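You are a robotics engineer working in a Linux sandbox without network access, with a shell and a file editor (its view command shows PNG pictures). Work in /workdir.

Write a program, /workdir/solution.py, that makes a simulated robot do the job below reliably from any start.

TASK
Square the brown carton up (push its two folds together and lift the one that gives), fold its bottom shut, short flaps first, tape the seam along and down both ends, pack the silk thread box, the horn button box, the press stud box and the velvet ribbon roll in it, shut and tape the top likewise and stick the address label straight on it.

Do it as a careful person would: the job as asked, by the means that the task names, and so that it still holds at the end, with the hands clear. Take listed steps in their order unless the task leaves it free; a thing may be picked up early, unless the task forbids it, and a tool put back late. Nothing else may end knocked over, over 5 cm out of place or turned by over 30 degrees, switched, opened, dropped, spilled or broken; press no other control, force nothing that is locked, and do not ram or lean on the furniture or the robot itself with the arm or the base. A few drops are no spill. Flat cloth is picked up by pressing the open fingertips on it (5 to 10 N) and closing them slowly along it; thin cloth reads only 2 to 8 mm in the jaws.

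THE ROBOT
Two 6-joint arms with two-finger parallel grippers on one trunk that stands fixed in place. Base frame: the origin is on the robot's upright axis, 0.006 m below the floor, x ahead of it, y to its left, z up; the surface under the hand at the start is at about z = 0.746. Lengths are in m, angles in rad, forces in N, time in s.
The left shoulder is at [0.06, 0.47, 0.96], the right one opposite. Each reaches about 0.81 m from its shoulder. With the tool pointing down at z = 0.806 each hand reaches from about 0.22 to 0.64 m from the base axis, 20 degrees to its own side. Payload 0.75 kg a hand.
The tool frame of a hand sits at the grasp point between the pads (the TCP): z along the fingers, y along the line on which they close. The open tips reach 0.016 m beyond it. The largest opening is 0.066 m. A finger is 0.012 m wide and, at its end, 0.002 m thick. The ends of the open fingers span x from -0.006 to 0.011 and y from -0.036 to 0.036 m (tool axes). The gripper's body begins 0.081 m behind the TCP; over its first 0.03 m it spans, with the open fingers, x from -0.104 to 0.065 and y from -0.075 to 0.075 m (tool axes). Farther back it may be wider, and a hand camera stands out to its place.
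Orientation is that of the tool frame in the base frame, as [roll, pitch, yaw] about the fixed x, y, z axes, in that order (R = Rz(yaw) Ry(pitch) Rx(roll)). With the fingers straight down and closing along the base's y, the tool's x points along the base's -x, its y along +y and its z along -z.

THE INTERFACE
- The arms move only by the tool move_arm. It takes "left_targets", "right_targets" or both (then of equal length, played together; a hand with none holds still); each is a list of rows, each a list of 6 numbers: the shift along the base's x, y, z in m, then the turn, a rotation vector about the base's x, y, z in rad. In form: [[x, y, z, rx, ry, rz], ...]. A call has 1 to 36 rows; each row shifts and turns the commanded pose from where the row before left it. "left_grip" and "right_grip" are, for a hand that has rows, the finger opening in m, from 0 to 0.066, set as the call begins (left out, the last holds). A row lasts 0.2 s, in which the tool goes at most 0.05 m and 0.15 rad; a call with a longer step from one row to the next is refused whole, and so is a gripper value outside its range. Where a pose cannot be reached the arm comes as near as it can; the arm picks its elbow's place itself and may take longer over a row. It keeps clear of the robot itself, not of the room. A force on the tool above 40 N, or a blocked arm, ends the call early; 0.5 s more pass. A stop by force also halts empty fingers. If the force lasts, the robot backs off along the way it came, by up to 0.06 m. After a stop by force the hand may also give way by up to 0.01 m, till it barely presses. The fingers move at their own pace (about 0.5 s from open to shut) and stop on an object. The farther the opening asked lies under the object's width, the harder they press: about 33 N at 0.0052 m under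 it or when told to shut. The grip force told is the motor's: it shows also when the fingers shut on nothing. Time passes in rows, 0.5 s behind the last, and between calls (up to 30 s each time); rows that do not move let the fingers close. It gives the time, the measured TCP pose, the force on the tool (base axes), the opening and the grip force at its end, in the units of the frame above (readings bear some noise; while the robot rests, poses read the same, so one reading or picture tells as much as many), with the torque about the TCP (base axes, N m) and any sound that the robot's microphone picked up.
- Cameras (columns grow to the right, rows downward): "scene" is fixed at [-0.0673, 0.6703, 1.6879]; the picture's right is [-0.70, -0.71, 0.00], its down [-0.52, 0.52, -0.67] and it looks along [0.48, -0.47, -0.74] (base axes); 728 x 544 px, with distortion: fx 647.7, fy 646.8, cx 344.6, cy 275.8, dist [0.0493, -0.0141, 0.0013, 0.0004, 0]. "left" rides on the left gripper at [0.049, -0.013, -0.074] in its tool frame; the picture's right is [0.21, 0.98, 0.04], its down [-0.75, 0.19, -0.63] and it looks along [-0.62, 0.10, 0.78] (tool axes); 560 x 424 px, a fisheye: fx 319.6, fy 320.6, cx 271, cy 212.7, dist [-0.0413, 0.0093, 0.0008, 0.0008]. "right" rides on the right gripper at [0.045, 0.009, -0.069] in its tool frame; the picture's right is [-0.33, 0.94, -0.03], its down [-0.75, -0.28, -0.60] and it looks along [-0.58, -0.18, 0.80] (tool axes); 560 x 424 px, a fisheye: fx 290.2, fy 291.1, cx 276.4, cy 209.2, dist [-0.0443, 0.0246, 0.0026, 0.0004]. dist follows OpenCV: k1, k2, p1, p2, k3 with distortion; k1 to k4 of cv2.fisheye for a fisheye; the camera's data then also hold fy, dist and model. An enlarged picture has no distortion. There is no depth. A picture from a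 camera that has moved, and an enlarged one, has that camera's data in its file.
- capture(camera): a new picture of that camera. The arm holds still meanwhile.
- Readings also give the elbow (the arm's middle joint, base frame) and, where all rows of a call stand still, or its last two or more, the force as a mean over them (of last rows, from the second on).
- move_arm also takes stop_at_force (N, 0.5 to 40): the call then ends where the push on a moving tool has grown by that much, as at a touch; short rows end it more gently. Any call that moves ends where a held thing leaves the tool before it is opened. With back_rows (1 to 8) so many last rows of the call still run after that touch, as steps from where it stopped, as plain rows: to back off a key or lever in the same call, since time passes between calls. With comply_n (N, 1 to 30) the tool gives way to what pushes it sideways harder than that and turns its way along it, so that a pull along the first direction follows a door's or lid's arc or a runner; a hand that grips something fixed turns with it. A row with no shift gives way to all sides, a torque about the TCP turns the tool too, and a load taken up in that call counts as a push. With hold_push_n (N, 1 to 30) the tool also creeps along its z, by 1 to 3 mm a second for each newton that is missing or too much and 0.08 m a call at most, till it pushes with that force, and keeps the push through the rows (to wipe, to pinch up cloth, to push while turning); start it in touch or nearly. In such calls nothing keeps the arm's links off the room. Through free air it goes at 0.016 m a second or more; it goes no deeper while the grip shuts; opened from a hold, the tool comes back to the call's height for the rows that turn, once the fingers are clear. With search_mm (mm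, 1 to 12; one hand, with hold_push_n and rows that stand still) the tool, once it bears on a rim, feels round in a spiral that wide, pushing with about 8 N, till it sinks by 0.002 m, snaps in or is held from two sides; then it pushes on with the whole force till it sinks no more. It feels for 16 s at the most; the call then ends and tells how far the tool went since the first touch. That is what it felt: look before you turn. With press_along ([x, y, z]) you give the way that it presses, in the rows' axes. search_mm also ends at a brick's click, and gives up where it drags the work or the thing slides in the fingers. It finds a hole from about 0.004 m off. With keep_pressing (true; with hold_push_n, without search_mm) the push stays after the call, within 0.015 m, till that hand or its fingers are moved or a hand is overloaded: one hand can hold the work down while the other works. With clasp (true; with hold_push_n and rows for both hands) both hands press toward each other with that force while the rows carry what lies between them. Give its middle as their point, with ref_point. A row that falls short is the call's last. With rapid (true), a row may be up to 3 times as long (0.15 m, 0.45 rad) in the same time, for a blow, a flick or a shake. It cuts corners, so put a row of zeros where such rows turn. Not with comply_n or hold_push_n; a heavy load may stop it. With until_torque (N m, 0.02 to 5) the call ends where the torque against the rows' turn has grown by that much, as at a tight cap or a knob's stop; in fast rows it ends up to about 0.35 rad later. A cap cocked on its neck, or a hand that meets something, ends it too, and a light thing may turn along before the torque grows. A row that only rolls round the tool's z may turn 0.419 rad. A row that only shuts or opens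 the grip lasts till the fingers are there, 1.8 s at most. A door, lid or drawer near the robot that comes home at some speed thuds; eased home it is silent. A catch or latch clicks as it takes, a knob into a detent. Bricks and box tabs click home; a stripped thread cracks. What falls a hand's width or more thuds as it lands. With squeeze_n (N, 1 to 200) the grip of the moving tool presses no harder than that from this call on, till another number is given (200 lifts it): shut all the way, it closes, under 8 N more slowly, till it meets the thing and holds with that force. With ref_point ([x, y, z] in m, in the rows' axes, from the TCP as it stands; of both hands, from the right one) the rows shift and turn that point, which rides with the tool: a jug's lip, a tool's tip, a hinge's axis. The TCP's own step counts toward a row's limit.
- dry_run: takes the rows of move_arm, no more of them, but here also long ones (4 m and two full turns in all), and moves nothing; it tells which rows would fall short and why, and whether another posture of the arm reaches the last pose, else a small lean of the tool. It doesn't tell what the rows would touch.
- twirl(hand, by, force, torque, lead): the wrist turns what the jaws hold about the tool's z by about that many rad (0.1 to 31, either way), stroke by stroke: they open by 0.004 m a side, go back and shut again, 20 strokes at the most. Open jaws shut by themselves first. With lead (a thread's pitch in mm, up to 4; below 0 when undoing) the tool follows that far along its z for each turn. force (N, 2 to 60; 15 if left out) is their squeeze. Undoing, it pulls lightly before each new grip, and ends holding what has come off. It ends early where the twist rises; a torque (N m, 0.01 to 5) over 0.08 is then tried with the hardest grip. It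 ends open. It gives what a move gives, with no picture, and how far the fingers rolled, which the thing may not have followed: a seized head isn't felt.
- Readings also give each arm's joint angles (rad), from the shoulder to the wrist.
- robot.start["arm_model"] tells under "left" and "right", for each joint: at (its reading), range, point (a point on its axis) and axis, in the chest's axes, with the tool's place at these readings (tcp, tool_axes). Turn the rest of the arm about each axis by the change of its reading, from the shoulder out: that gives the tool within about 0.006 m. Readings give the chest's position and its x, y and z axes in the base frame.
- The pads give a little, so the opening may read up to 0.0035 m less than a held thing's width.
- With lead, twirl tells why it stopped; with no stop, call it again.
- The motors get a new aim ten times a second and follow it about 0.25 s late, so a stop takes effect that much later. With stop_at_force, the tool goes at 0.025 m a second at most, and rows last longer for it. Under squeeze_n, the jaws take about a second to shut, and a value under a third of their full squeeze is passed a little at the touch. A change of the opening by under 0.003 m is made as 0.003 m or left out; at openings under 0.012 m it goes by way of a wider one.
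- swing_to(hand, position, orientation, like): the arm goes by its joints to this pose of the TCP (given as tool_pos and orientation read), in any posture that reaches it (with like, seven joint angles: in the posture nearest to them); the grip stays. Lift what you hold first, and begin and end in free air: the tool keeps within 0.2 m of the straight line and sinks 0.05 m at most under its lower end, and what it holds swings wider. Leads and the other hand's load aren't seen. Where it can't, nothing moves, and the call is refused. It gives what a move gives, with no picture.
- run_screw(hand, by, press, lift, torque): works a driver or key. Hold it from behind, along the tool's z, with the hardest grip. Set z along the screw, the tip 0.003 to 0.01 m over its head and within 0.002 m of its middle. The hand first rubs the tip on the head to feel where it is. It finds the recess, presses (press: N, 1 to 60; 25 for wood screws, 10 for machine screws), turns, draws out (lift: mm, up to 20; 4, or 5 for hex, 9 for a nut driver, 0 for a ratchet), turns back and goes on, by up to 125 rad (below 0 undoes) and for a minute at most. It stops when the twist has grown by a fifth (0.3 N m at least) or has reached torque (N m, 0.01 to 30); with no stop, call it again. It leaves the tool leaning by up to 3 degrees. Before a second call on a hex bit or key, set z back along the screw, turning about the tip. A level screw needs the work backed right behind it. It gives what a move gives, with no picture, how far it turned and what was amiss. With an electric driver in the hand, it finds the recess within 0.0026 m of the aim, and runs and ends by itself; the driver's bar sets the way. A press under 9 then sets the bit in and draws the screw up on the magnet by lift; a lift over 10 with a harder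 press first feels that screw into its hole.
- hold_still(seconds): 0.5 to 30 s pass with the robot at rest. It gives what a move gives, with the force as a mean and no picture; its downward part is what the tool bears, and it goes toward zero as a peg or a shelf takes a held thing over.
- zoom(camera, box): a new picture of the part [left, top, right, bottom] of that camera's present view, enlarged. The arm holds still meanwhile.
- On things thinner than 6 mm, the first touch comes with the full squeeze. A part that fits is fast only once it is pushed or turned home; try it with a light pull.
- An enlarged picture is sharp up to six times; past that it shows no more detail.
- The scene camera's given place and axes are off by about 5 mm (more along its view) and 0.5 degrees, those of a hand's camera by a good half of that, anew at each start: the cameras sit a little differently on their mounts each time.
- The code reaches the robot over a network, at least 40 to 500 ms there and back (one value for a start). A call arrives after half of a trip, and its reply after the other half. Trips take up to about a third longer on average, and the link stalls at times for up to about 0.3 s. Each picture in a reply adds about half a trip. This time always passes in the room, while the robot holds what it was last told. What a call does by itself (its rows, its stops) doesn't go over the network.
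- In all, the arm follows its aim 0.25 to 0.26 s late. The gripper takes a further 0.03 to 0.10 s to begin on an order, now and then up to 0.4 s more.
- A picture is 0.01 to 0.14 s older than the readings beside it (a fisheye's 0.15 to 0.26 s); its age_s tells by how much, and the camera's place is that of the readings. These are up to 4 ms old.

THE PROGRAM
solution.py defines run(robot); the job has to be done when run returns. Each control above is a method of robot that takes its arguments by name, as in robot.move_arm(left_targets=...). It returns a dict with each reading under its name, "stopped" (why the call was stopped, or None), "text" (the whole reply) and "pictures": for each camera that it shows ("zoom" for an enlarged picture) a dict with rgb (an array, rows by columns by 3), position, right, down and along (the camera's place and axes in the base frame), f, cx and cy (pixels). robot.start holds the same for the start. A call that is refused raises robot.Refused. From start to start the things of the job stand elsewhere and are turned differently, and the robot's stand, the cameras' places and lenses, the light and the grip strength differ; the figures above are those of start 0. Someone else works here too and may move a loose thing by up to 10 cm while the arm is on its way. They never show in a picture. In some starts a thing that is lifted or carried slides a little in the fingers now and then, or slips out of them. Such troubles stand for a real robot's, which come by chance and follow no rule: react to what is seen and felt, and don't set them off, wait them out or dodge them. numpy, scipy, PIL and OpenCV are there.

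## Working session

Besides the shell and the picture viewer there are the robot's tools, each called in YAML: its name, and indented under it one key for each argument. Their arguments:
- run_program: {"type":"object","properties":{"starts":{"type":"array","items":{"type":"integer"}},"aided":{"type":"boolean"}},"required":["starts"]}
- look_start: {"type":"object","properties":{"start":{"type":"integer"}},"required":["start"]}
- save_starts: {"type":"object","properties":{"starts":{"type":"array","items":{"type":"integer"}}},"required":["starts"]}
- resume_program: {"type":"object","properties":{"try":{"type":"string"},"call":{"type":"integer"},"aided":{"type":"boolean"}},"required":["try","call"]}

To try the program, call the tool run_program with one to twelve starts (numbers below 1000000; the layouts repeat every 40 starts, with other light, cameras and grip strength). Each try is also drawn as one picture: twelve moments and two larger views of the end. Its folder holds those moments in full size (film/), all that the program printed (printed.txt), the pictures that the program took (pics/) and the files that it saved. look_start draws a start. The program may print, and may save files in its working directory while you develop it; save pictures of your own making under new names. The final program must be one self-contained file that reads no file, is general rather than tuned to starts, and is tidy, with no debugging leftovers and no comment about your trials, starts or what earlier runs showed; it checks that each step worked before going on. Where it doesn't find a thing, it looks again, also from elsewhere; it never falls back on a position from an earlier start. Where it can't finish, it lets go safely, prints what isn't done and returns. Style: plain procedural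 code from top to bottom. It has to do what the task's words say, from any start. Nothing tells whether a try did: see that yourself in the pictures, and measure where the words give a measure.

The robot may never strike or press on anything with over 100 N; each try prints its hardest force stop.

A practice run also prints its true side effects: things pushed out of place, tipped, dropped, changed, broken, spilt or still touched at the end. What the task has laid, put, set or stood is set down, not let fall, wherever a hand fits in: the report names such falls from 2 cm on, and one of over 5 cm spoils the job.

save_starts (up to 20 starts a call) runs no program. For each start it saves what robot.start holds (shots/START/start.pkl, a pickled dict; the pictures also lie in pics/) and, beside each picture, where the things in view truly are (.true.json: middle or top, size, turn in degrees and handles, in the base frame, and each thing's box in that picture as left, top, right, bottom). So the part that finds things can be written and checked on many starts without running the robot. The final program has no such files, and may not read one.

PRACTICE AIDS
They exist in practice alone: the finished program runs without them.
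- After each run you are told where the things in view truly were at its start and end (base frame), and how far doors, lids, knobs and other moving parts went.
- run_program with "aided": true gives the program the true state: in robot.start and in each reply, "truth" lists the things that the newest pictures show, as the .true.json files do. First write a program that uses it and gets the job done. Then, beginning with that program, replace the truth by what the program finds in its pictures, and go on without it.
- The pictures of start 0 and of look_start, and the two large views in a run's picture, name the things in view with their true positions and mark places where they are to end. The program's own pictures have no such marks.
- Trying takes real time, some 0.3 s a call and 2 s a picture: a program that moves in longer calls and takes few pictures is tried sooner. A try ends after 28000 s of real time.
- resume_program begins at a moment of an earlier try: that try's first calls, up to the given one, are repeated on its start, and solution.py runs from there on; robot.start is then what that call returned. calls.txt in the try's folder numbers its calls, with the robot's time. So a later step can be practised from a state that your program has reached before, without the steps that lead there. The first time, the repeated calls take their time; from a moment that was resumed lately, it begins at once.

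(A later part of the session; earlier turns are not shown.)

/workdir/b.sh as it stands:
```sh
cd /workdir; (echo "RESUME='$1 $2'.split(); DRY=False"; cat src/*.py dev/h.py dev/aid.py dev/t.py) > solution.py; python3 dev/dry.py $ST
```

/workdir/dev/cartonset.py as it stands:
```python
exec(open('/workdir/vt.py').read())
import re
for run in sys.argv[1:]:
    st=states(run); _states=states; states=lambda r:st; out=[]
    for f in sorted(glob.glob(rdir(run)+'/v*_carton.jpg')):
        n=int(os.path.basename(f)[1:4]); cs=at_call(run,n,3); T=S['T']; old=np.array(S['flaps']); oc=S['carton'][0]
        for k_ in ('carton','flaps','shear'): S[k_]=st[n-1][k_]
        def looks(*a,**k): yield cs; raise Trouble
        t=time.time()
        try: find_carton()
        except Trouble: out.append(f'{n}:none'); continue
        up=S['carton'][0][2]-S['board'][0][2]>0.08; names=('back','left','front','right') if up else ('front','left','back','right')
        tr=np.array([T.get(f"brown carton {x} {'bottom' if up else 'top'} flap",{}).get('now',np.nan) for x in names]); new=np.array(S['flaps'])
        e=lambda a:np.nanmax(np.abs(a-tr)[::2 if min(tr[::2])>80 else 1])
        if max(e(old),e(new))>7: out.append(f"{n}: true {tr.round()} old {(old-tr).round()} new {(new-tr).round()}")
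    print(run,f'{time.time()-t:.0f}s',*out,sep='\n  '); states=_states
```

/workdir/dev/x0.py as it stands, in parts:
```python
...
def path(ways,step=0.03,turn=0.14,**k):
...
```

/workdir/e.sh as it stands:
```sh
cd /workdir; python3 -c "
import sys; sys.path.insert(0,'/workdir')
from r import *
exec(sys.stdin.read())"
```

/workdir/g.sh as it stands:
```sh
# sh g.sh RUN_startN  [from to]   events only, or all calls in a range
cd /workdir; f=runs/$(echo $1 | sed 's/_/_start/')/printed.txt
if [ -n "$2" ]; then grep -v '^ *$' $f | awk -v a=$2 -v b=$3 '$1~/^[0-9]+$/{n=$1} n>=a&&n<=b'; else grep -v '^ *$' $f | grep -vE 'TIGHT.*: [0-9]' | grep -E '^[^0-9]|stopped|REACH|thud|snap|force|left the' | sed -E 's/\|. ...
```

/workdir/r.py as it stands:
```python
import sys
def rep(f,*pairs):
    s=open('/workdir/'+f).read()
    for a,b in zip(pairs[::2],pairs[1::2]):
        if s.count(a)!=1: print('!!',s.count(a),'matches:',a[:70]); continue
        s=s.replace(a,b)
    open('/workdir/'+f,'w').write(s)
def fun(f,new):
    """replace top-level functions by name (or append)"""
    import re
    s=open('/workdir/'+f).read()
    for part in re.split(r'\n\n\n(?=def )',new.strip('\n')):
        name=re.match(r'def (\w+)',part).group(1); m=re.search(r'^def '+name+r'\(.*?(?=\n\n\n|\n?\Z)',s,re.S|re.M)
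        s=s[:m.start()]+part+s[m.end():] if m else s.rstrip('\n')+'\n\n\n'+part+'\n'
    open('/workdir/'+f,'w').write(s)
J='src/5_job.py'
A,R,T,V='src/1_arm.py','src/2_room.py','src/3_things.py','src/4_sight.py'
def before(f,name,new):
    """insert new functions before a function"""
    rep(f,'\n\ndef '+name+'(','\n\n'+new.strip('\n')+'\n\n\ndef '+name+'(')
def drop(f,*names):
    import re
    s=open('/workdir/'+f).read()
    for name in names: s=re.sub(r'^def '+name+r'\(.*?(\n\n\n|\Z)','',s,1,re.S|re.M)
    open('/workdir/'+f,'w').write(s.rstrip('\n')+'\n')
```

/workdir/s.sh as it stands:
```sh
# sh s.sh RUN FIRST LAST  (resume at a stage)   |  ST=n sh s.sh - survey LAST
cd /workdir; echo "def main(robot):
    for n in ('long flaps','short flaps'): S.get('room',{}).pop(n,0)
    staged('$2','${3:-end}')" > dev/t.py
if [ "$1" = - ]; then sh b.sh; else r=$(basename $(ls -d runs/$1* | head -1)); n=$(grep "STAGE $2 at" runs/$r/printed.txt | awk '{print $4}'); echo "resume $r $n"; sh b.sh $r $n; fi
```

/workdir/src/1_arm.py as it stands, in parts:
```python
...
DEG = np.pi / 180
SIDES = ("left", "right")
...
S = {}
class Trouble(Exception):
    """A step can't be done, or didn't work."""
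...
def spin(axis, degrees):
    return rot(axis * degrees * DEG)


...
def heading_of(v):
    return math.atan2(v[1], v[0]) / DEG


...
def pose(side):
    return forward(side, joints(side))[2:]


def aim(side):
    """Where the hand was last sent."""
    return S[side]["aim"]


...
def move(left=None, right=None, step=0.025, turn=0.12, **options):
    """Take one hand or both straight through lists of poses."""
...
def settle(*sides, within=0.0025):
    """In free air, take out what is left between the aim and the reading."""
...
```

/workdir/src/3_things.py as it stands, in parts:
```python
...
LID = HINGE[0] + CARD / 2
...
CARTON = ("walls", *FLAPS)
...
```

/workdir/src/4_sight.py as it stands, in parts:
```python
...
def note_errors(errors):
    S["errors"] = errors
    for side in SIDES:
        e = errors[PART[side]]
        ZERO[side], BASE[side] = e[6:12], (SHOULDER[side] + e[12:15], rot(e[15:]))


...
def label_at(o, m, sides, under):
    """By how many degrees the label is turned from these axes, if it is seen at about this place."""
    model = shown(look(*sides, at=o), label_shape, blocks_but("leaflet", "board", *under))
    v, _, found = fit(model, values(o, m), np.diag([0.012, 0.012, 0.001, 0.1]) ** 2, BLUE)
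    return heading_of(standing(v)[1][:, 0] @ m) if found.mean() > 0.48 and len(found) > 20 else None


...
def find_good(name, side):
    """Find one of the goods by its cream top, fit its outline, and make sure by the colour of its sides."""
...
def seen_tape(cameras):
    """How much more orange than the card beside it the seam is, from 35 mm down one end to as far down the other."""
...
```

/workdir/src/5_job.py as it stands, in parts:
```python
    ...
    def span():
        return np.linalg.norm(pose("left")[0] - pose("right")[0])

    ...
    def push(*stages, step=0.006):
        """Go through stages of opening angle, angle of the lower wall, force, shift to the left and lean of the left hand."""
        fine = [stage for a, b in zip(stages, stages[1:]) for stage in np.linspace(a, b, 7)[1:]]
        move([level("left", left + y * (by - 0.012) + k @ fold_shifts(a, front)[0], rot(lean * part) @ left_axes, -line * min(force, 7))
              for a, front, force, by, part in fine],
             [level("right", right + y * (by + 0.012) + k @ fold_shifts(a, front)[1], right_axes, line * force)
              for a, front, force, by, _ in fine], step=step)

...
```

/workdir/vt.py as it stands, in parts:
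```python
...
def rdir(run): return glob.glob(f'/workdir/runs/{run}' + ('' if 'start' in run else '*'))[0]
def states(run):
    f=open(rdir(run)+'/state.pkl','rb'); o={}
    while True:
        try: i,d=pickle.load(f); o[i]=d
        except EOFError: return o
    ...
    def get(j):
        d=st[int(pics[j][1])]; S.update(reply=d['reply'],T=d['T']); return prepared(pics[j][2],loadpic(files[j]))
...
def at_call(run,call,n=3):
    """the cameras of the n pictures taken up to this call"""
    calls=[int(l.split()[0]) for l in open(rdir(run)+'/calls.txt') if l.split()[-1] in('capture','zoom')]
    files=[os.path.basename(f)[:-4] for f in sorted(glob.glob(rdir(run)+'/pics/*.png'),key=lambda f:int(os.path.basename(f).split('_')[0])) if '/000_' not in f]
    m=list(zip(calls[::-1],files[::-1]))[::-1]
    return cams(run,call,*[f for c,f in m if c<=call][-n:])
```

run_program:
  starts: [1,2,4,6]
  aided: true

```text
start 1: the program ran to its end; ended at 419 s after 190 calls; force stops 0; side effects: none; picture: runs/098_start1/film.png
truly, at the start (base frame, m): brown carton middle [0.439, -0.085, 0.747], turned -101.0 degrees; silk thread box middle [0.356, 0.124, 0.76], turned -93.0 degrees; brown carton inside top [0.395, -0.076, 0.823], turned -101.0 degrees; horn button box middle [0.359, 0.227, 0.759], turned 81.0 degrees; press stud box middle [0.465, 0.207, 0.757], turned -19.0 degrees; velvet ribbon roll middle [0.439, 0.065, 0.758], turned -178.0 degrees; address label middle [0.556, 0.121, 0.82], turned -101.0 degrees; brown carton front bottom flap middle [0.352, -0.067, 0.747], turned to 0.0 degrees (shut 90.0, open 0.0); brown carton left bottom flap middle [0.361, -0.039, 0.753], turned to 0.0 degrees (shut 90.0, open 0.0); brown carton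 back bottom flap middle [0.322, -0.214, 0.756], turned to 0.0 degrees (shut 90.0, open 0.0); brown carton left wall middle [0.445, -0.055, 0.753], turned to 2.0 degrees (shut 90.0, open 0.0); black project board middle [0.419, -0.157, 0.739], turned -101.0 degrees; brown carton back wall middle [0.409, -0.232, 0.756], turned to 178.0 degrees (shut 90.0, open 0.0); brown carton right bottom flap middle [0.32, -0.245, 0.749], turned to -0.0 degrees (shut 90.0, open 0.0); brown carton right wall middle [0.403, -0.262, 0.749], turned to 2.0 degrees (shut 90.0, open 0.0); brown carton left top flap middle [0.528, -0.072, 0.753], turned to 0.0 degrees (shut 90.0, open 0.0)
truly, at the end (base frame, m): brown carton middle [0.335, -0.231, 0.871], turned -56.0 degrees; silk thread box middle [0.356, 0.124, 0.76], turned -93.0 degrees; brown carton inside top [0.398, -0.188, 0.916], turned -56.0 degrees; horn button box middle [0.359, 0.227, 0.759], turned 81.0 degrees; press stud box middle [0.465, 0.207, 0.757], turned -19.0 degrees; velvet ribbon roll middle [0.377, 0.35, 0.746], turned 147.0 degrees; address label middle [0.556, 0.121, 0.82], turned -101.0 degrees; brown carton front bottom flap middle [0.335, -0.231, 0.96], turned to 0.3 degrees (shut 90.0, open 0.0); brown carton right bottom flap middle [0.459, -0.276, 0.956], turned to -0.0 degrees (shut 90.0, open 0.0); brown carton left bottom flap middle [0.338, -0.1, 0.956], turned to 0.7 degrees (shut 90.0, open 0.0); brown carton back bottom flap middle [0.461, -0.145, 0.96], turned to 1.2 degrees (shut 90.0, open 0.0); brown carton right wall middle [0.459, -0.276, 0.871], turned to 89.9 degrees (shut 90.0, open 0.0); brown carton left wall middle [0.338, -0.1, 0.871], turned to 89.9 degrees (shut 90.0, open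 0.0); brown carton front top flap middle [0.336, -0.231, 0.783], turned to 1.3 degrees (shut 90.0, open 0.0); brown carton back wall middle [0.462, -0.144, 0.871], turned to 90.1 degrees (shut 90.0, open 0.0); brown carton right top flap middle [0.459, -0.276, 0.787], turned to -0.0 degrees (shut 90.0, open 0.0)
truly, parts that move: brown carton front bottom flap turns from 90 (shut) to 0 (open) degrees: 0 at the start, 0 to 0.3 on the way, 0.3 at the end; brown carton left bottom flap turns from 90 (shut) to 0 (open) degrees: 0 at the start, 0 to 0.8 on the way, 0.7 at the end; brown carton back bottom flap turns from 90 (shut) to 0 (open) degrees: 0 at the start, -1.7 to 1.2 on the way, 1.2 at the end; brown carton left wall turns from 90 (shut) to 0 (open) degrees: 2 at the start, 2 to 135 on the way, 89.9 at the end; brown carton back wall turns from 90 (shut) to 0 (open) degrees: 178 at the start, 45 to 178 on the way, 90.1 at the end; brown carton right bottom flap turns from 90 (shut) to 0 (open) degrees: -0 at the start, -0 to -0 on the way, -0 at the end; brown carton right wall turns from 90 (shut) to 0 (open) degrees: 2 at the start, 2 to 135 on the way, 89.9 at the end; brown carton left top flap turns from 90 (shut) to 0 (open) degrees: 0 at the start, 0 to 0 on the way, 0 at the end

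start 2: the program ran to its end; ended at 392 s after 188 calls; force stops 0; side effects: none; picture: runs/098_start2/film.png
truly, at the start (base frame, m): brown carton middle [0.424, -0.089, 0.758], turned -90.0 degrees; silk thread box middle [0.288, 0.1, 0.772], turned 90.0 degrees; brown carton inside top [0.38, -0.089, 0.835], turned -90.0 degrees; horn button box middle [0.346, 0.249, 0.771], turned 147.0 degrees; press stud box middle [0.48, 0.257, 0.769], turned -102.0 degrees; velvet ribbon roll middle [0.377, 0.079, 0.77], turned 155.0 degrees; address label middle [0.498, 0.136, 0.832], turned -90.0 degrees; brown carton left bottom flap middle [0.339, -0.059, 0.765], turned to 0.0 degrees (shut 90.0, open 0.0); brown carton front bottom flap middle [0.336, -0.089, 0.758], turned to 0.0 degrees (shut 90.0, open 0.0); brown carton left wall middle [0.424, -0.059, 0.765], turned to 2.0 degrees (shut 90.0, open 0.0); brown carton back bottom flap middle [0.336, -0.239, 0.768], turned to 0.0 degrees (shut 90.0, open 0.0); black project board middle [0.42, -0.164, 0.751], turned -90.0 degrees; brown carton back wall middle [0.425, -0.239, 0.768], turned to 178.0 degrees (shut 90.0, open 0.0); brown carton right bottom flap middle [0.34, -0.269, 0.761], turned to -0.0 degrees (shut 90.0, open 0.0); brown carton left top flap middle [0.509, -0.058, 0.765], turned to 0.0 degrees (shut 90.0, open 0.0); brown carton front top flap middle [0.513, -0.088, 0.758], turned to 0.0 degrees (shut 90.0, open 0.0)
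truly, at the end (base frame, m): brown carton middle [0.34, -0.234, 0.883], turned -56.0 degrees; silk thread box middle [0.288, 0.1, 0.772], turned 90.0 degrees; brown carton inside top [0.403, -0.191, 0.928], turned -56.0 degrees; horn button box middle [0.347, 0.249, 0.771], turned 147.0 degrees; press stud box middle [0.48, 0.257, 0.769], turned -102.0 degrees; velvet ribbon roll middle [0.375, 0.131, 0.77], turned 155.0 degrees; address label middle [0.498, 0.136, 0.832], turned -90.0 degrees; brown carton front bottom flap middle [0.34, -0.234, 0.972], turned to 0.1 degrees (shut 90.0, open 0.0); brown carton right bottom flap middle [0.464, -0.281, 0.968], turned to -0.0 degrees (shut 90.0, open 0.0); brown carton left bottom flap middle [0.344, -0.104, 0.968], turned to 0.0 degrees (shut 90.0, open 0.0); brown carton back bottom flap middle [0.468, -0.151, 0.972], turned to 1.4 degrees (shut 90.0, open 0.0); brown carton right wall middle [0.464, -0.281, 0.883], turned to 88.5 degrees (shut 90.0, open 0.0); brown carton left wall middle [0.344, -0.104, 0.883], turned to 88.5 degrees (shut 90.0, open 0.0); brown carton front top flap middle [0.34, -0.234, 0.794], turned to 0.4 degrees (shut 90.0, open 0.0); brown carton back wall middle [0.469, -0.151, 0.883], turned to 91.5 degrees (shut 90.0, open 0.0); brown carton right top flap middle [0.464, -0.281, 0.798], turned to -0.0 degrees (shut 90.0, open 0.0)
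truly, parts that move: brown carton left bottom flap turns from 90 (shut) to 0 (open) degrees: 0 at the start, 0 to 0 on the way, 0 at the end; brown carton front bottom flap turns from 90 (shut) to 0 (open) degrees: 0 at the start, 0 to 0.1 on the way, 0.1 at the end; brown carton left wall turns from 90 (shut) to 0 (open) degrees: 2 at the start, 2 to 135 on the way, 88.5 at the end; brown carton back bottom flap turns from 90 (shut) to 0 (open) degrees: 0 at the start, -2.3 to 1.8 on the way, 1.4 at the end; brown carton back wall turns from 90 (shut) to 0 (open) degrees: 178 at the start, 45 to 178 on the way, 91.5 at the end; brown carton right bottom flap turns from 90 (shut) to 0 (open) degrees: -0 at the start, -0 to -0 on the way, -0 at the end; brown carton left top flap turns from 90 (shut) to 0 (open) degrees: 0 at the start, 0 to 0 on the way, 0 at the end; brown carton front top flap turns from 90 (shut) to 0 (open) degrees: 0 at the start, 0 to 0.4 on the way, 0.4 at the end

start 4: the program ran to its end; ended at 489 s after 247 calls; force stops 0; side effects: none; picture: runs/098_start4/film.png
truly, at the start (base frame, m): brown carton middle [0.495, -0.209, 0.759], turned -95.0 degrees; silk thread box middle [0.375, -0.003, 0.772], turned -9.0 degrees; brown carton inside top [0.45, -0.205, 0.836], turned -95.0 degrees; horn button box middle [0.398, 0.114, 0.771], turned -73.0 degrees; press stud box middle [0.547, 0.12, 0.769], turned 72.0 degrees; velvet ribbon roll middle [0.492, -0.016, 0.771], turned -97.0 degrees; address label middle [0.589, 0.009, 0.832], turned -95.0 degrees; brown carton left bottom flap middle [0.413, -0.172, 0.765], turned to 0.0 degrees (shut 90.0, open 0.0); brown carton front bottom flap middle [0.406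, -0.201, 0.759], turned to 0.0 degrees (shut 90.0, open 0.0); label feeder middle [0.614, 0.007, 0.795], turned -95.0 degrees; brown carton back bottom flap middle [0.393, -0.351, 0.768], turned to 0.0 degrees (shut 90.0, open 0.0); brown carton left wall middle [0.497, -0.179, 0.765], turned to 2.0 degrees (shut 90.0, open 0.0); black project board middle [0.483, -0.283, 0.751], turned -95.0 degrees; brown carton right bottom flap middle [0.395, -0.381, 0.762], turned to -0.0 degrees (shut 90.0, open 0.0); brown carton back wall middle [0.482, -0.358, 0.768], turned to 178.0 degrees (shut 90.0, open 0.0); brown carton right wall middle [0.479, -0.388, 0.762], turned to 2.0 degrees (shut 90.0, open 0.0)
truly, at the end (base frame, m): brown carton middle [0.333, -0.222, 0.884], turned -55.0 degrees; silk thread box middle [0.404, 0.041, 0.772], turned -180.0 degrees; brown carton inside top [0.396, -0.178, 0.928], turned -55.0 degrees; horn button box middle [0.399, 0.114, 0.771], turned -73.0 degrees; press stud box middle [0.548, 0.12, 0.769], turned 72.0 degrees; velvet ribbon roll middle [0.492, -0.016, 0.771], turned -97.0 degrees; address label middle [0.589, 0.009, 0.832], turned -95.0 degrees; brown carton front bottom flap middle [0.333, -0.222, 0.973], turned to 0.2 degrees (shut 90.0, open 0.0); brown carton right bottom flap middle [0.458, -0.267, 0.969], turned to -0.2 degrees (shut 90.0, open 0.0); brown carton left bottom flap middle [0.335, -0.092, 0.969], turned to -0.1 degrees (shut 90.0, open 0.0); brown carton back bottom flap middle [0.46, -0.137, 0.973], turned to 1.2 degrees (shut 90.0, open 0.0); brown carton right wall middle [0.458, -0.267, 0.884], turned to 88.6 degrees (shut 90.0, open 0.0); brown carton left wall middle [0.335, -0.092, 0.884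], turned to 88.6 degrees (shut 90.0, open 0.0); brown carton front top flap middle [0.333, -0.222, 0.795], turned to 0.5 degrees (shut 90.0, open 0.0); brown carton back wall middle [0.461, -0.136, 0.884], turned to 91.4 degrees (shut 90.0, open 0.0); brown carton right top flap middle [0.458, -0.267, 0.799], turned to 0.3 degrees (shut 90.0, open 0.0)
truly, parts that move: brown carton left bottom flap turns from 90 (shut) to 0 (open) degrees: 0 at the start, -0.1 to 0 on the way, -0.1 at the end; brown carton front bottom flap turns from 90 (shut) to 0 (open) degrees: 0 at the start, 0 to 0.2 on the way, 0.2 at the end; brown carton back bottom flap turns from 90 (shut) to 0 (open) degrees: 0 at the start, -1.7 to 1.2 on the way, 1.2 at the end; brown carton left wall turns from 90 (shut) to 0 (open) degrees: 2 at the start, 2 to 135 on the way, 88.6 at the end; brown carton right bottom flap turns from 90 (shut) to 0 (open) degrees: -0 at the start, -0.2 to -0 on the way, -0.2 at the end; brown carton back wall turns from 90 (shut) to 0 (open) degrees: 178 at the start, 45 to 178 on the way, 91.4 at the end; brown carton right wall turns from 90 (shut) to 0 (open) degrees: 2 at the start, 2 to 135 on the way, 88.6 at the end; brown carton left top flap turns from 90 (shut) to 0 (open) degrees: 0 at the start, -0.1 to 0 on the way, -0.1 at the end

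start 6: the program ran to its end; ended at 457 s after 234 calls; force stops 0; side effects: none; picture: runs/098_start6/film.png
truly, at the start (base frame, m): silk thread box middle [0.401, 0.124, 0.778], turned -115.0 degrees; brown carton inside top [0.447, -0.066, 0.839], turned -102.0 degrees; horn button box middle [0.43, 0.28, 0.777], turned -110.0 degrees; press stud box middle [0.502, 0.178, 0.774], turned -136.0 degrees; velvet ribbon roll middle [0.483, 0.093, 0.776], turned 31.0 degrees; address label middle [0.612, 0.128, 0.836], turned -102.0 degrees; brown carton back bottom flap middle [0.371, -0.203, 0.772], turned to 0.0 degrees (shut 90.0, open 0.0); brown carton right bottom flap middle [0.369, -0.233, 0.765], turned to -0.0 degrees (shut 90.0, open 0.0); brown carton front bottom flap middle [0.404, -0.056, 0.763], turned to 0.0 degrees (shut 90.0, open 0.0); brown carton left bottom flap middle [0.414, -0.028, 0.769], turned to 0.0 degrees (shut 90.0, open 0.0); brown carton back wall middle [0.458, -0.222, 0.772], turned to 178.0 degrees (shut 90.0, open 0.0); black project board middle [0.469, -0.148, 0.755], turned -102.0 degrees; brown carton right wall middle [0.451, -0.252, 0.765], turned to 2.0 degrees (shut 90.0, open 0.0); brown carton left wall middle [0.497, -0.046, 0.769], turned to 2.0 degrees (shut 90.0, open 0.0); brown carton back top flap middle [0.545, -0.241, 0.772], turned to 0.0 degrees (shut 90.0, open 0.0); brown carton right top flap middle [0.534, -0.27, 0.765], turned to -0.0 degrees (shut 90.0, open 0.0)
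truly, at the end (base frame, m): brown carton middle [0.33, -0.231, 0.887], turned -54.0 degrees; silk thread box middle [0.402, 0.124, 0.778], turned -116.0 degrees; brown carton inside top [0.392, -0.186, 0.932], turned -54.0 degrees; horn button box middle [0.431, 0.28, 0.777], turned -110.0 degrees; press stud box middle [0.502, 0.178, 0.774], turned -136.0 degrees; velvet ribbon roll middle [0.473, 0.353, 0.764], turned 61.0 degrees; address label middle [0.613, 0.128, 0.836], turned -103.0 degrees; brown carton front bottom flap middle [0.33, -0.231, 0.976], turned to 0.2 degrees (shut 90.0, open 0.0); brown carton right bottom flap middle [0.458, -0.279, 0.972], turned to -0.0 degrees (shut 90.0, open 0.0); brown carton left bottom flap middle [0.334, -0.105, 0.972], turned to 0.0 degrees (shut 90.0, open 0.0); brown carton back bottom flap middle [0.461, -0.152, 0.976], turned to 1.0 degrees (shut 90.0, open 0.0); brown carton right wall middle [0.458, -0.278, 0.887], turned to 85.2 degrees (shut 90.0, open 0.0); brown carton left wall middle [0.334, -0.105, 0.887], turned to 85.2 degrees (shut 90.0, open 0.0); brown carton front top flap middle [0.33, -0.231, 0.799], turned to 0.3 degrees (shut 90.0, open 0.0); brown carton back wall middle [0.462, -0.152, 0.887], turned to 94.8 degrees (shut 90.0, open 0.0); brown carton right top flap middle [0.458, -0.279, 0.802], turned to -0.0 degrees (shut 90.0, open 0.0)
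truly, parts that move: brown carton back bottom flap turns from 90 (shut) to 0 (open) degrees: 0 at the start, -1.7 to 1 on the way, 1 at the end; brown carton right bottom flap turns from 90 (shut) to 0 (open) degrees: -0 at the start, -0 to -0 on the way, -0 at the end; brown carton front bottom flap turns from 90 (shut) to 0 (open) degrees: 0 at the start, 0 to 0.2 on the way, 0.2 at the end; brown carton left bottom flap turns from 90 (shut) to 0 (open) degrees: 0 at the start, 0 to 0 on the way, 0 at the end; brown carton back wall turns from 90 (shut) to 0 (open) degrees: 178 at the start, 45 to 178 on the way, 94.8 at the end; brown carton right wall turns from 90 (shut) to 0 (open) degrees: 2 at the start, 2 to 135 on the way, 85.2 at the end; brown carton left wall turns from 90 (shut) to 0 (open) degrees: 2 at the start, 2 to 135 on the way, 85.2 at the end; brown carton back top flap turns from 90 (shut) to 0 (open) degrees: 0 at the start, 0 to 0.7 on the way, 0.7 at the end
```

```bash
cd /workdir; sh g.sh 098_1 | tail -7; grep -n "3, False" src/4_sight.py; for r in 1 2 4 6; do echo == $r; G='STAGE|Trouble|stopped|REACH|thud|DRAG|SLIDE|ASIDE|lying' C=130 sh g.sh 098_$r | tr '\n' ';' ; echo; done
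```

```text
 File "solution.py", line 2452, in g
 File "solution.py", line 1106, in find_carton
 File "solution.py", line 1106, in <lambda>
 File "solution.py", line 789, in match
 File "solution.py", line 705, in crossings
ValueError: operands could not be broadcast together with shapes (335,7,3,0) (335,7) 
END 190 417
214:            gains = crossings(camera, pixels, normals, 3, False)[:, 1:-1].max(1) - 0.25
== 1
STAGE survey at 0;STAGE things at 87;STAGE square at 122; ASIDE velve; lying q0.60/897 [-2,-1,0] -7 ;STAGE stand at 169; lying q0.60/897 [-2,-1,0] -7 ;STAGE brace at 184;
== 2
STAGE survey at 0;STAGE things at 92;STAGE square at 118; ASIDE velve; SLIDE [-19,0,0] 0; lying q0.56/780 [0,-1,0] -9 ;STAGE stand at 168; lying q0.55/781 [0,-1,0] -9 ;STAGE brace at 182;
== 4
STAGE survey at 0;STAGE things at 90;STAGE square at 118; ASIDE silk ; SLIDE [-79,30,0] -1;Trouble: neither fold gives;Trouble: neither fold gives; lying q0.57/978 [-1,-1,-1] 1 ;STAGE stand at 225; lying q0.57/978 [-2,-1,-1] 1 ;STAGE brace at 241;
== 6
STAGE survey at 0;STAGE things at 90;STAGE square at 115; ASIDE velve;Trouble: neither fold gives;Trouble: neither fold gives; lying q0.57/960 [-2,0,1] -13 ;STAGE stand at 213; lying q0.57/963 [-2,0,1] -13 ;STAGE brace at 228;
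```

```bash
cd /workdir && sed -i 's/normals, 3, False)/normals, 3, None)/' src/4_sight.py && cat > dev/sq.py <<'EOF'
exec(open('/workdir/vt.py').read())
for run in sys.argv[1:]:
    st=states(run); print(run); last=0
    for l in open(rdir(run)+'/printed.txt'):
        w=l.split()
        if 'STAGE stand' in l: break
        if w and w[0].isdigit() and ' L[' in l and ' R[' in l:
            i=int(w[0]); S.update(st[i]); note_errors(S['errors']); o,k=S['flat']; r=S['reply']
            L,R=[(pose(s)[0]-o)@k*1000 for s in SIDES]; a,b=[(aim(s)[0]-o)@k*1000 for s in SIDES]
            if L[2]>12: continue
            if i-last>2: print('  tilt',round(math.acos(-aim('left')[1][2,2])/DEG),round(math.acos(-aim('right')[1][2,2])/DEG),'turn',round(heading_of(aim('left')[1][:,2]@k)+90),round(heading_of(aim('right')[1][:,2]@k)-90),'x',L[0].round(),R[0].round())
            last=i
            print(i,'L',L[1:].round(),a[1].round(),'R',R[1:].round(),b[1:].round(),'F',(np.array(r['left_contact_force'])@k)[1:].round(),(np.array(r['right_contact_force'])@k)[1:].round(),'sp',np.linalg.norm(L-R).round(),'W',round(S.get('wall',0)))
EOF
python3 dev/sq.py 098_start4 098_start6 | sed 's/\.0//g; s/\.//g; s/ \+/ /g; s/\[ /[/g'
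```

```text
098_start4
 tilt 23 25 turn 0 0 x -25 -23
152 L [13 4] 16 R [-378 3] [-378 -1] F [11 8] [-2 23] sp 392 W 2
153 L [15 4] 16 R [-379 3] [-378 5] F [-10 -5] [0 -4] sp 393 W 2
154 L [4 4] -8 R [-367 3] [-353 5] F [24 10] [-18 -3] sp 371 W 2
155 L [6 4] -8 R [-364 3] [-346 5] F [25 13] [-23 -3] sp 371 W 2
156 L [9 4] -8 R [-354 74] [-339 74] F [24 12] [-18 -3] sp 370 W 2
157 L [8 5] -8 R [-362 3] [-354 5] F [21 11] [-9 3] sp 371 W 2
158 L [9 4] -8 R [-361 3] [-341 5] F [26 14] [-28 -0] sp 371 W 2
159 L [11 3] -8 R [-352 74] [-339 74] F [25 10] [-16 -3] sp 370 W 2
160 L [8 4] -8 R [-362 5] [-354 5] F [19 8] [-8 3] sp 371 W 2
161 L [11 3] -8 R [-360 3] [-337 5] F [26 15] [-30 0] sp 371 W 2
162 L [12 4] -8 R [-351 73] [-339 74] F [22 10] [-15 -3] sp 370 W 2
163 L [9 4] -8 R [-362 4] [-354 5] F [19 8] [-10 3] sp 371 W 2
164 L [13 4] 14 R [-373 5] [-372 5] F [-13 -4] [2 4] sp 385 W 2
 tilt 23 25 turn 0 0 x -38 -27
180 L [13 4] 16 R [-378 3] [-378 -1] F [12 10] [-5 22] sp 391 W 2
181 L [14 4] 16 R [-378 3] [-378 5] F [-3 -3] [-1 -6] sp 392 W 2
182 L [3 4] -7 R [-368 3] [-353 5] F [18 11] [-18 -4] sp 371 W 2
183 L [4 4] -7 R [-366 3] [-347 5] F [23 16] [-27 -4] sp 371 W 2
184 L [6 3] -7 R [-357 76] [-340 75] F [22 14] [-22 -0] sp 371 W 2
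185 L [6 3] -7 R [-365 3] [-355 5] F [20 13] [-11 4] sp 371 W 2
186 L [7 3] -7 R [-365 3] [-342 5] F [24 18] [-27 -4] sp 371 W 2
187 L [8 3] -7 R [-354 76] [-340 75] F [22 13] [-17 -2] sp 370 W 2
188 L [7 4] -7 R [-363 4] [-355 5] F [17 9] [-8 3] sp 371 W 2
189 L [9 4] -7 R [-362 3] [-337 5] F [25 17] [-29 -4] sp 371 W 4
190 L [10 4] -7 R [-351 76] [-340 75] F [18 9] [-10 -3] sp 368 W 16
191 L [7 4] -7 R [-364 4] [-355 5] F [17 8] [-10 4] sp 371 W 4
192 L [11 4] 14 R [-375 5] [-374 5] F [-12 -2] [1 3] sp 387 W 4
 tilt 23 25 turn 0 0 x -40 -28
208 L [14 3] 16 R [-378 3] [-378 -1] F [12 10] [-3 19] sp 392 W 4
209 L [14 4] 16 R [-379 5] [-378 5] F [-0 -3] [0 -6] sp 393 W 4
210 L [4 4] -7 R [-368 4] [-352 5] F [23 10] [-17 -4] sp 372 W 4
211 L [5 3] -7 R [-366 3] [-346 5] F [23 15] [-26 -3] sp 371 W 3
212 L [6 3] -7 R [-345 75] [-340 75] F [18 9] [-7 -4] sp 359 W 32
098_start6
 tilt 23 25 turn 30 -30 x -39 -23
140 L [14 3] 16 R [-376 4] [-378 -1] F [6 10] [-3 15] sp 391 W 2
141 L [16 2] 16 R [-378 6] [-378 6] F [0 -4] [3 -5] sp 394 W 2
142 L [3 2] -11 R [-364 5] [-352 6] F [15 8] [-20 7] sp 367 W 2
143 L [9 2] -11 R [-358 4] [-340 6] F [19 10] [-26 9] sp 367 W 2
144 L [10 2] -11 R [-350 73] [-336 76] F [18 8] [-19 -2] sp 368 W 2
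145 L [10 2] -11 R [-358 4] [-350 6] F [17 8] [-9 6] sp 368 W 2
146 L [12 2] -11 R [-355 4] [-335 6] F [20 13] [-29 12] sp 367 W 2
147 L [13 2] -11 R [-348 73] [-336 76] F [19 8] [-15 -4] sp 368 W 2
148 L [11 3] -11 R [-357 4] [-350 6] F [15 5] [-8 4] sp 368 W 2
149 L [14 2] -11 R [-353 4] [-330 6] F [21 16] [-34 13] sp 368 W 2
150 L [14 2] -11 R [-347 74] [-336 76] F [17 7] [-13 -4] sp 368 W 2
151 L [12 3] -11 R [-356 4] [-350 6] F [14 6] [-8 4] sp 368 W 2
152 L [14 2] 17 R [-370 7] [-370 6] F [-6 -2] [4 -4] sp 384 W 2
 tilt 23 25 turn 30 -30 x -39 -25
168 L [15 2] 16 R [-377 4] [-378 -1] F [4 9] [-5 14] sp 392 W 2
169 L [15 3] 16 R [-378 5] [-378 6] F [-4 -4] [2 -5] sp 393 W 2
170 L [4 2] -11 R [-363 4] [-351 5] F [17 8] [-20 8] sp 368 W 2
171 L [9 3] -11 R [-358 4] [-340 5] F [19 10] [-27 11] sp 367 W 2
172 L [11 2] -11 R [-350 72] [-335 75] F [20 7] [-18 -3] sp 368 W 2
173 L [11 2] -11 R [-357 4] [-349 5] F [16 8] [-8 3] sp 368 W 2
174 L [12 2] -11 R [-355 4] [-334 5] F [21 11] [-29 12] sp 367 W 2
175 L [14 3] -11 R [-347 73] [-335 75] F [19 8] [-15 -4] sp 368 W 2
176 L [12 3] -11 R [-356 4] [-349 5] F [15 8] [-6 2] sp 368 W 2
177 L [15 3] -11 R [-352 3] [-329 5] F [21 15] [-33 10] sp 367 W 2
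178 L [14 3] -11 R [-346 73] [-335 75] F [17 8] [-13 -4] sp 367 W 2
179 L [11 2] -11 R [-356 5] [-349 5] F [15 8] [-7 3] sp 367 W 2
180 L [13 3] 17 R [-368 6] [-370 5] F [-8 -2] [4 -5] sp 381 W 2
 tilt 23 25 turn 30 -30 x -36 -25
196 L [14 3] 16 R [-377 4] [-378 -1] F [1 7] [-3 12] sp 391 W 2
197 L [16 3] 16 R [-378 5] [-378 6] F [-2 -4] [1 -4] sp 394 W 2
198 L [3 3] -11 R [-364 5] [-352 6] F [17 7] [-21 8] sp 367 W 2
199 L [9 2] -11 R [-358 4] [-340 6] F [20 11] [-27 10] sp 367 W 2
200 L [8 2] -11 R [-341 76] [-336 76] F [15 6] [-7 -4] sp 358 W 30
```

```bash
cd /workdir && sh e.sh <<'EOF'
rep(J,'''    left[2], right[2] = pose("left")[0][2] - 0.003, pose("right")[0][2] + 0.002
    move([(left, left_axes)], [(right, right_axes)])
''','''    left[2], floor = pose("left")[0][2] - 0.003, pose("right")[0][2]
''','''    push((2, 0, 0, 0, 0), (2, 0, 14, 0, 0), step=0.004)
    right += y * np.clip((pose("right")[0] - right) @ y - 0.012, -0.005, 0.012)
    for force in (23, 28, 33):
        push((2, 0, 16, 0, 0), (2, 0, force, 0, 0), step=0.004)
        flat_span = span()
        push((2, 0, force, 0, 0), (6, 0, force, 0, 0), (14, 0, 16, 0, 0), (30, 0, 8, 0, 0))
        if span() < flat_span - 0.007:
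            break
        push((30, 0, 8, 0, 0), (14, 0, 13, 0, 0), (2, 0, 14, 0, 0))
    else:
        push((2, 0, 14, 0, 0), (2, 0, -6, 0, 0))
        raise Trouble("neither fold gives")
''','''    for force, up in ((12, 0.004), (18, 0.004), (23, 0.004), (28, 0.0055), (32, 0.003)):
        right[2] = floor + up
        move([(left, left_axes)], [(right + y * 0.004, right_axes)], step=0.004)
        settle("right", within=0.001)
        push((2, 0, 0, 0, 0), (2, 0, force, 0, 0), step=0.004)
        flat_span = span()
        push((2, 0, force, 0, 0), (6, 0, force, 0, 0), (14, 0, min(force, 18), 0, 0), (30, 0, 10, 0, 0))
        if span() < flat_span - 0.007:
            break
        push((30, 0, 10, 0, 0), (2, 0, 10, 0, 0))
    else:
        push((2, 0, 10, 0, 0), (2, 0, -6, 0, 0))
        raise Trouble("neither fold gives")
''','''    """Push the two folds together, lift the right one and crease the walls beyond square."""''','''    """Push the two folds together, lift the right one and crease the walls beyond square.
    The fingertips have to meet the folds halfway up: the left ones do so from the board, the right ones from just above it."""''')
EOF
python3 dev/cartonset.py 097_start0 | head -5;  ST=4 sh s.sh - survey end | tail -2
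```

```text
END 387 1074Traceback (most recent call last):
  File "/workdir/dev/cartonset.py", line 10, in <module>
    try: find_carton()
         ~~~~~~~~~~~^^
  File "/workdir/src/4_sight.py", line 530, in find_carton
    for i in () if S["taped"] else (7, 5, 6, 8):
                   ~^^^^^^^^^
KeyError: 'taped'
```

```bash
cd /workdir && echo "S['taped']=False" >> vt.py && cat > dev/smoke.py <<'EOF'
exec(open('/workdir/vt.py').read())
run='097_start12'; st=states(run); states=lambda r:st
def look(*a,**k): return [c for c in cs if c['name'] in (*a,'scene')]
for name,f in dict(gun=find_gun,label=find_label,good=lambda:find_good('silk thread box','left'),flat=find_flat,lying=find_lying,carton=find_carton,roller=find_roller).items():
    n=int(os.path.basename(sorted(glob.glob(rdir(run)+f'/v*_{name}.jpg'))[0])[1:4]); cs=at_call(run,n,2 if name=='roller' else 3); f(); print(name,end=' ')
cs=at_call(run,806,3); c,k=S['carton']; print(seen_tape(cs).shape,label_at(c + k @ [0, 0.012, LID], k @ spin(Z, 90), SIDES, CARTON))
EOF
python3 dev/smoke.py; python3 -m pyflakes --version
```

```text
gun label good flat lying carton roller (17,) 0.01581221324861088
python3.13: No module named pyflakes
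```

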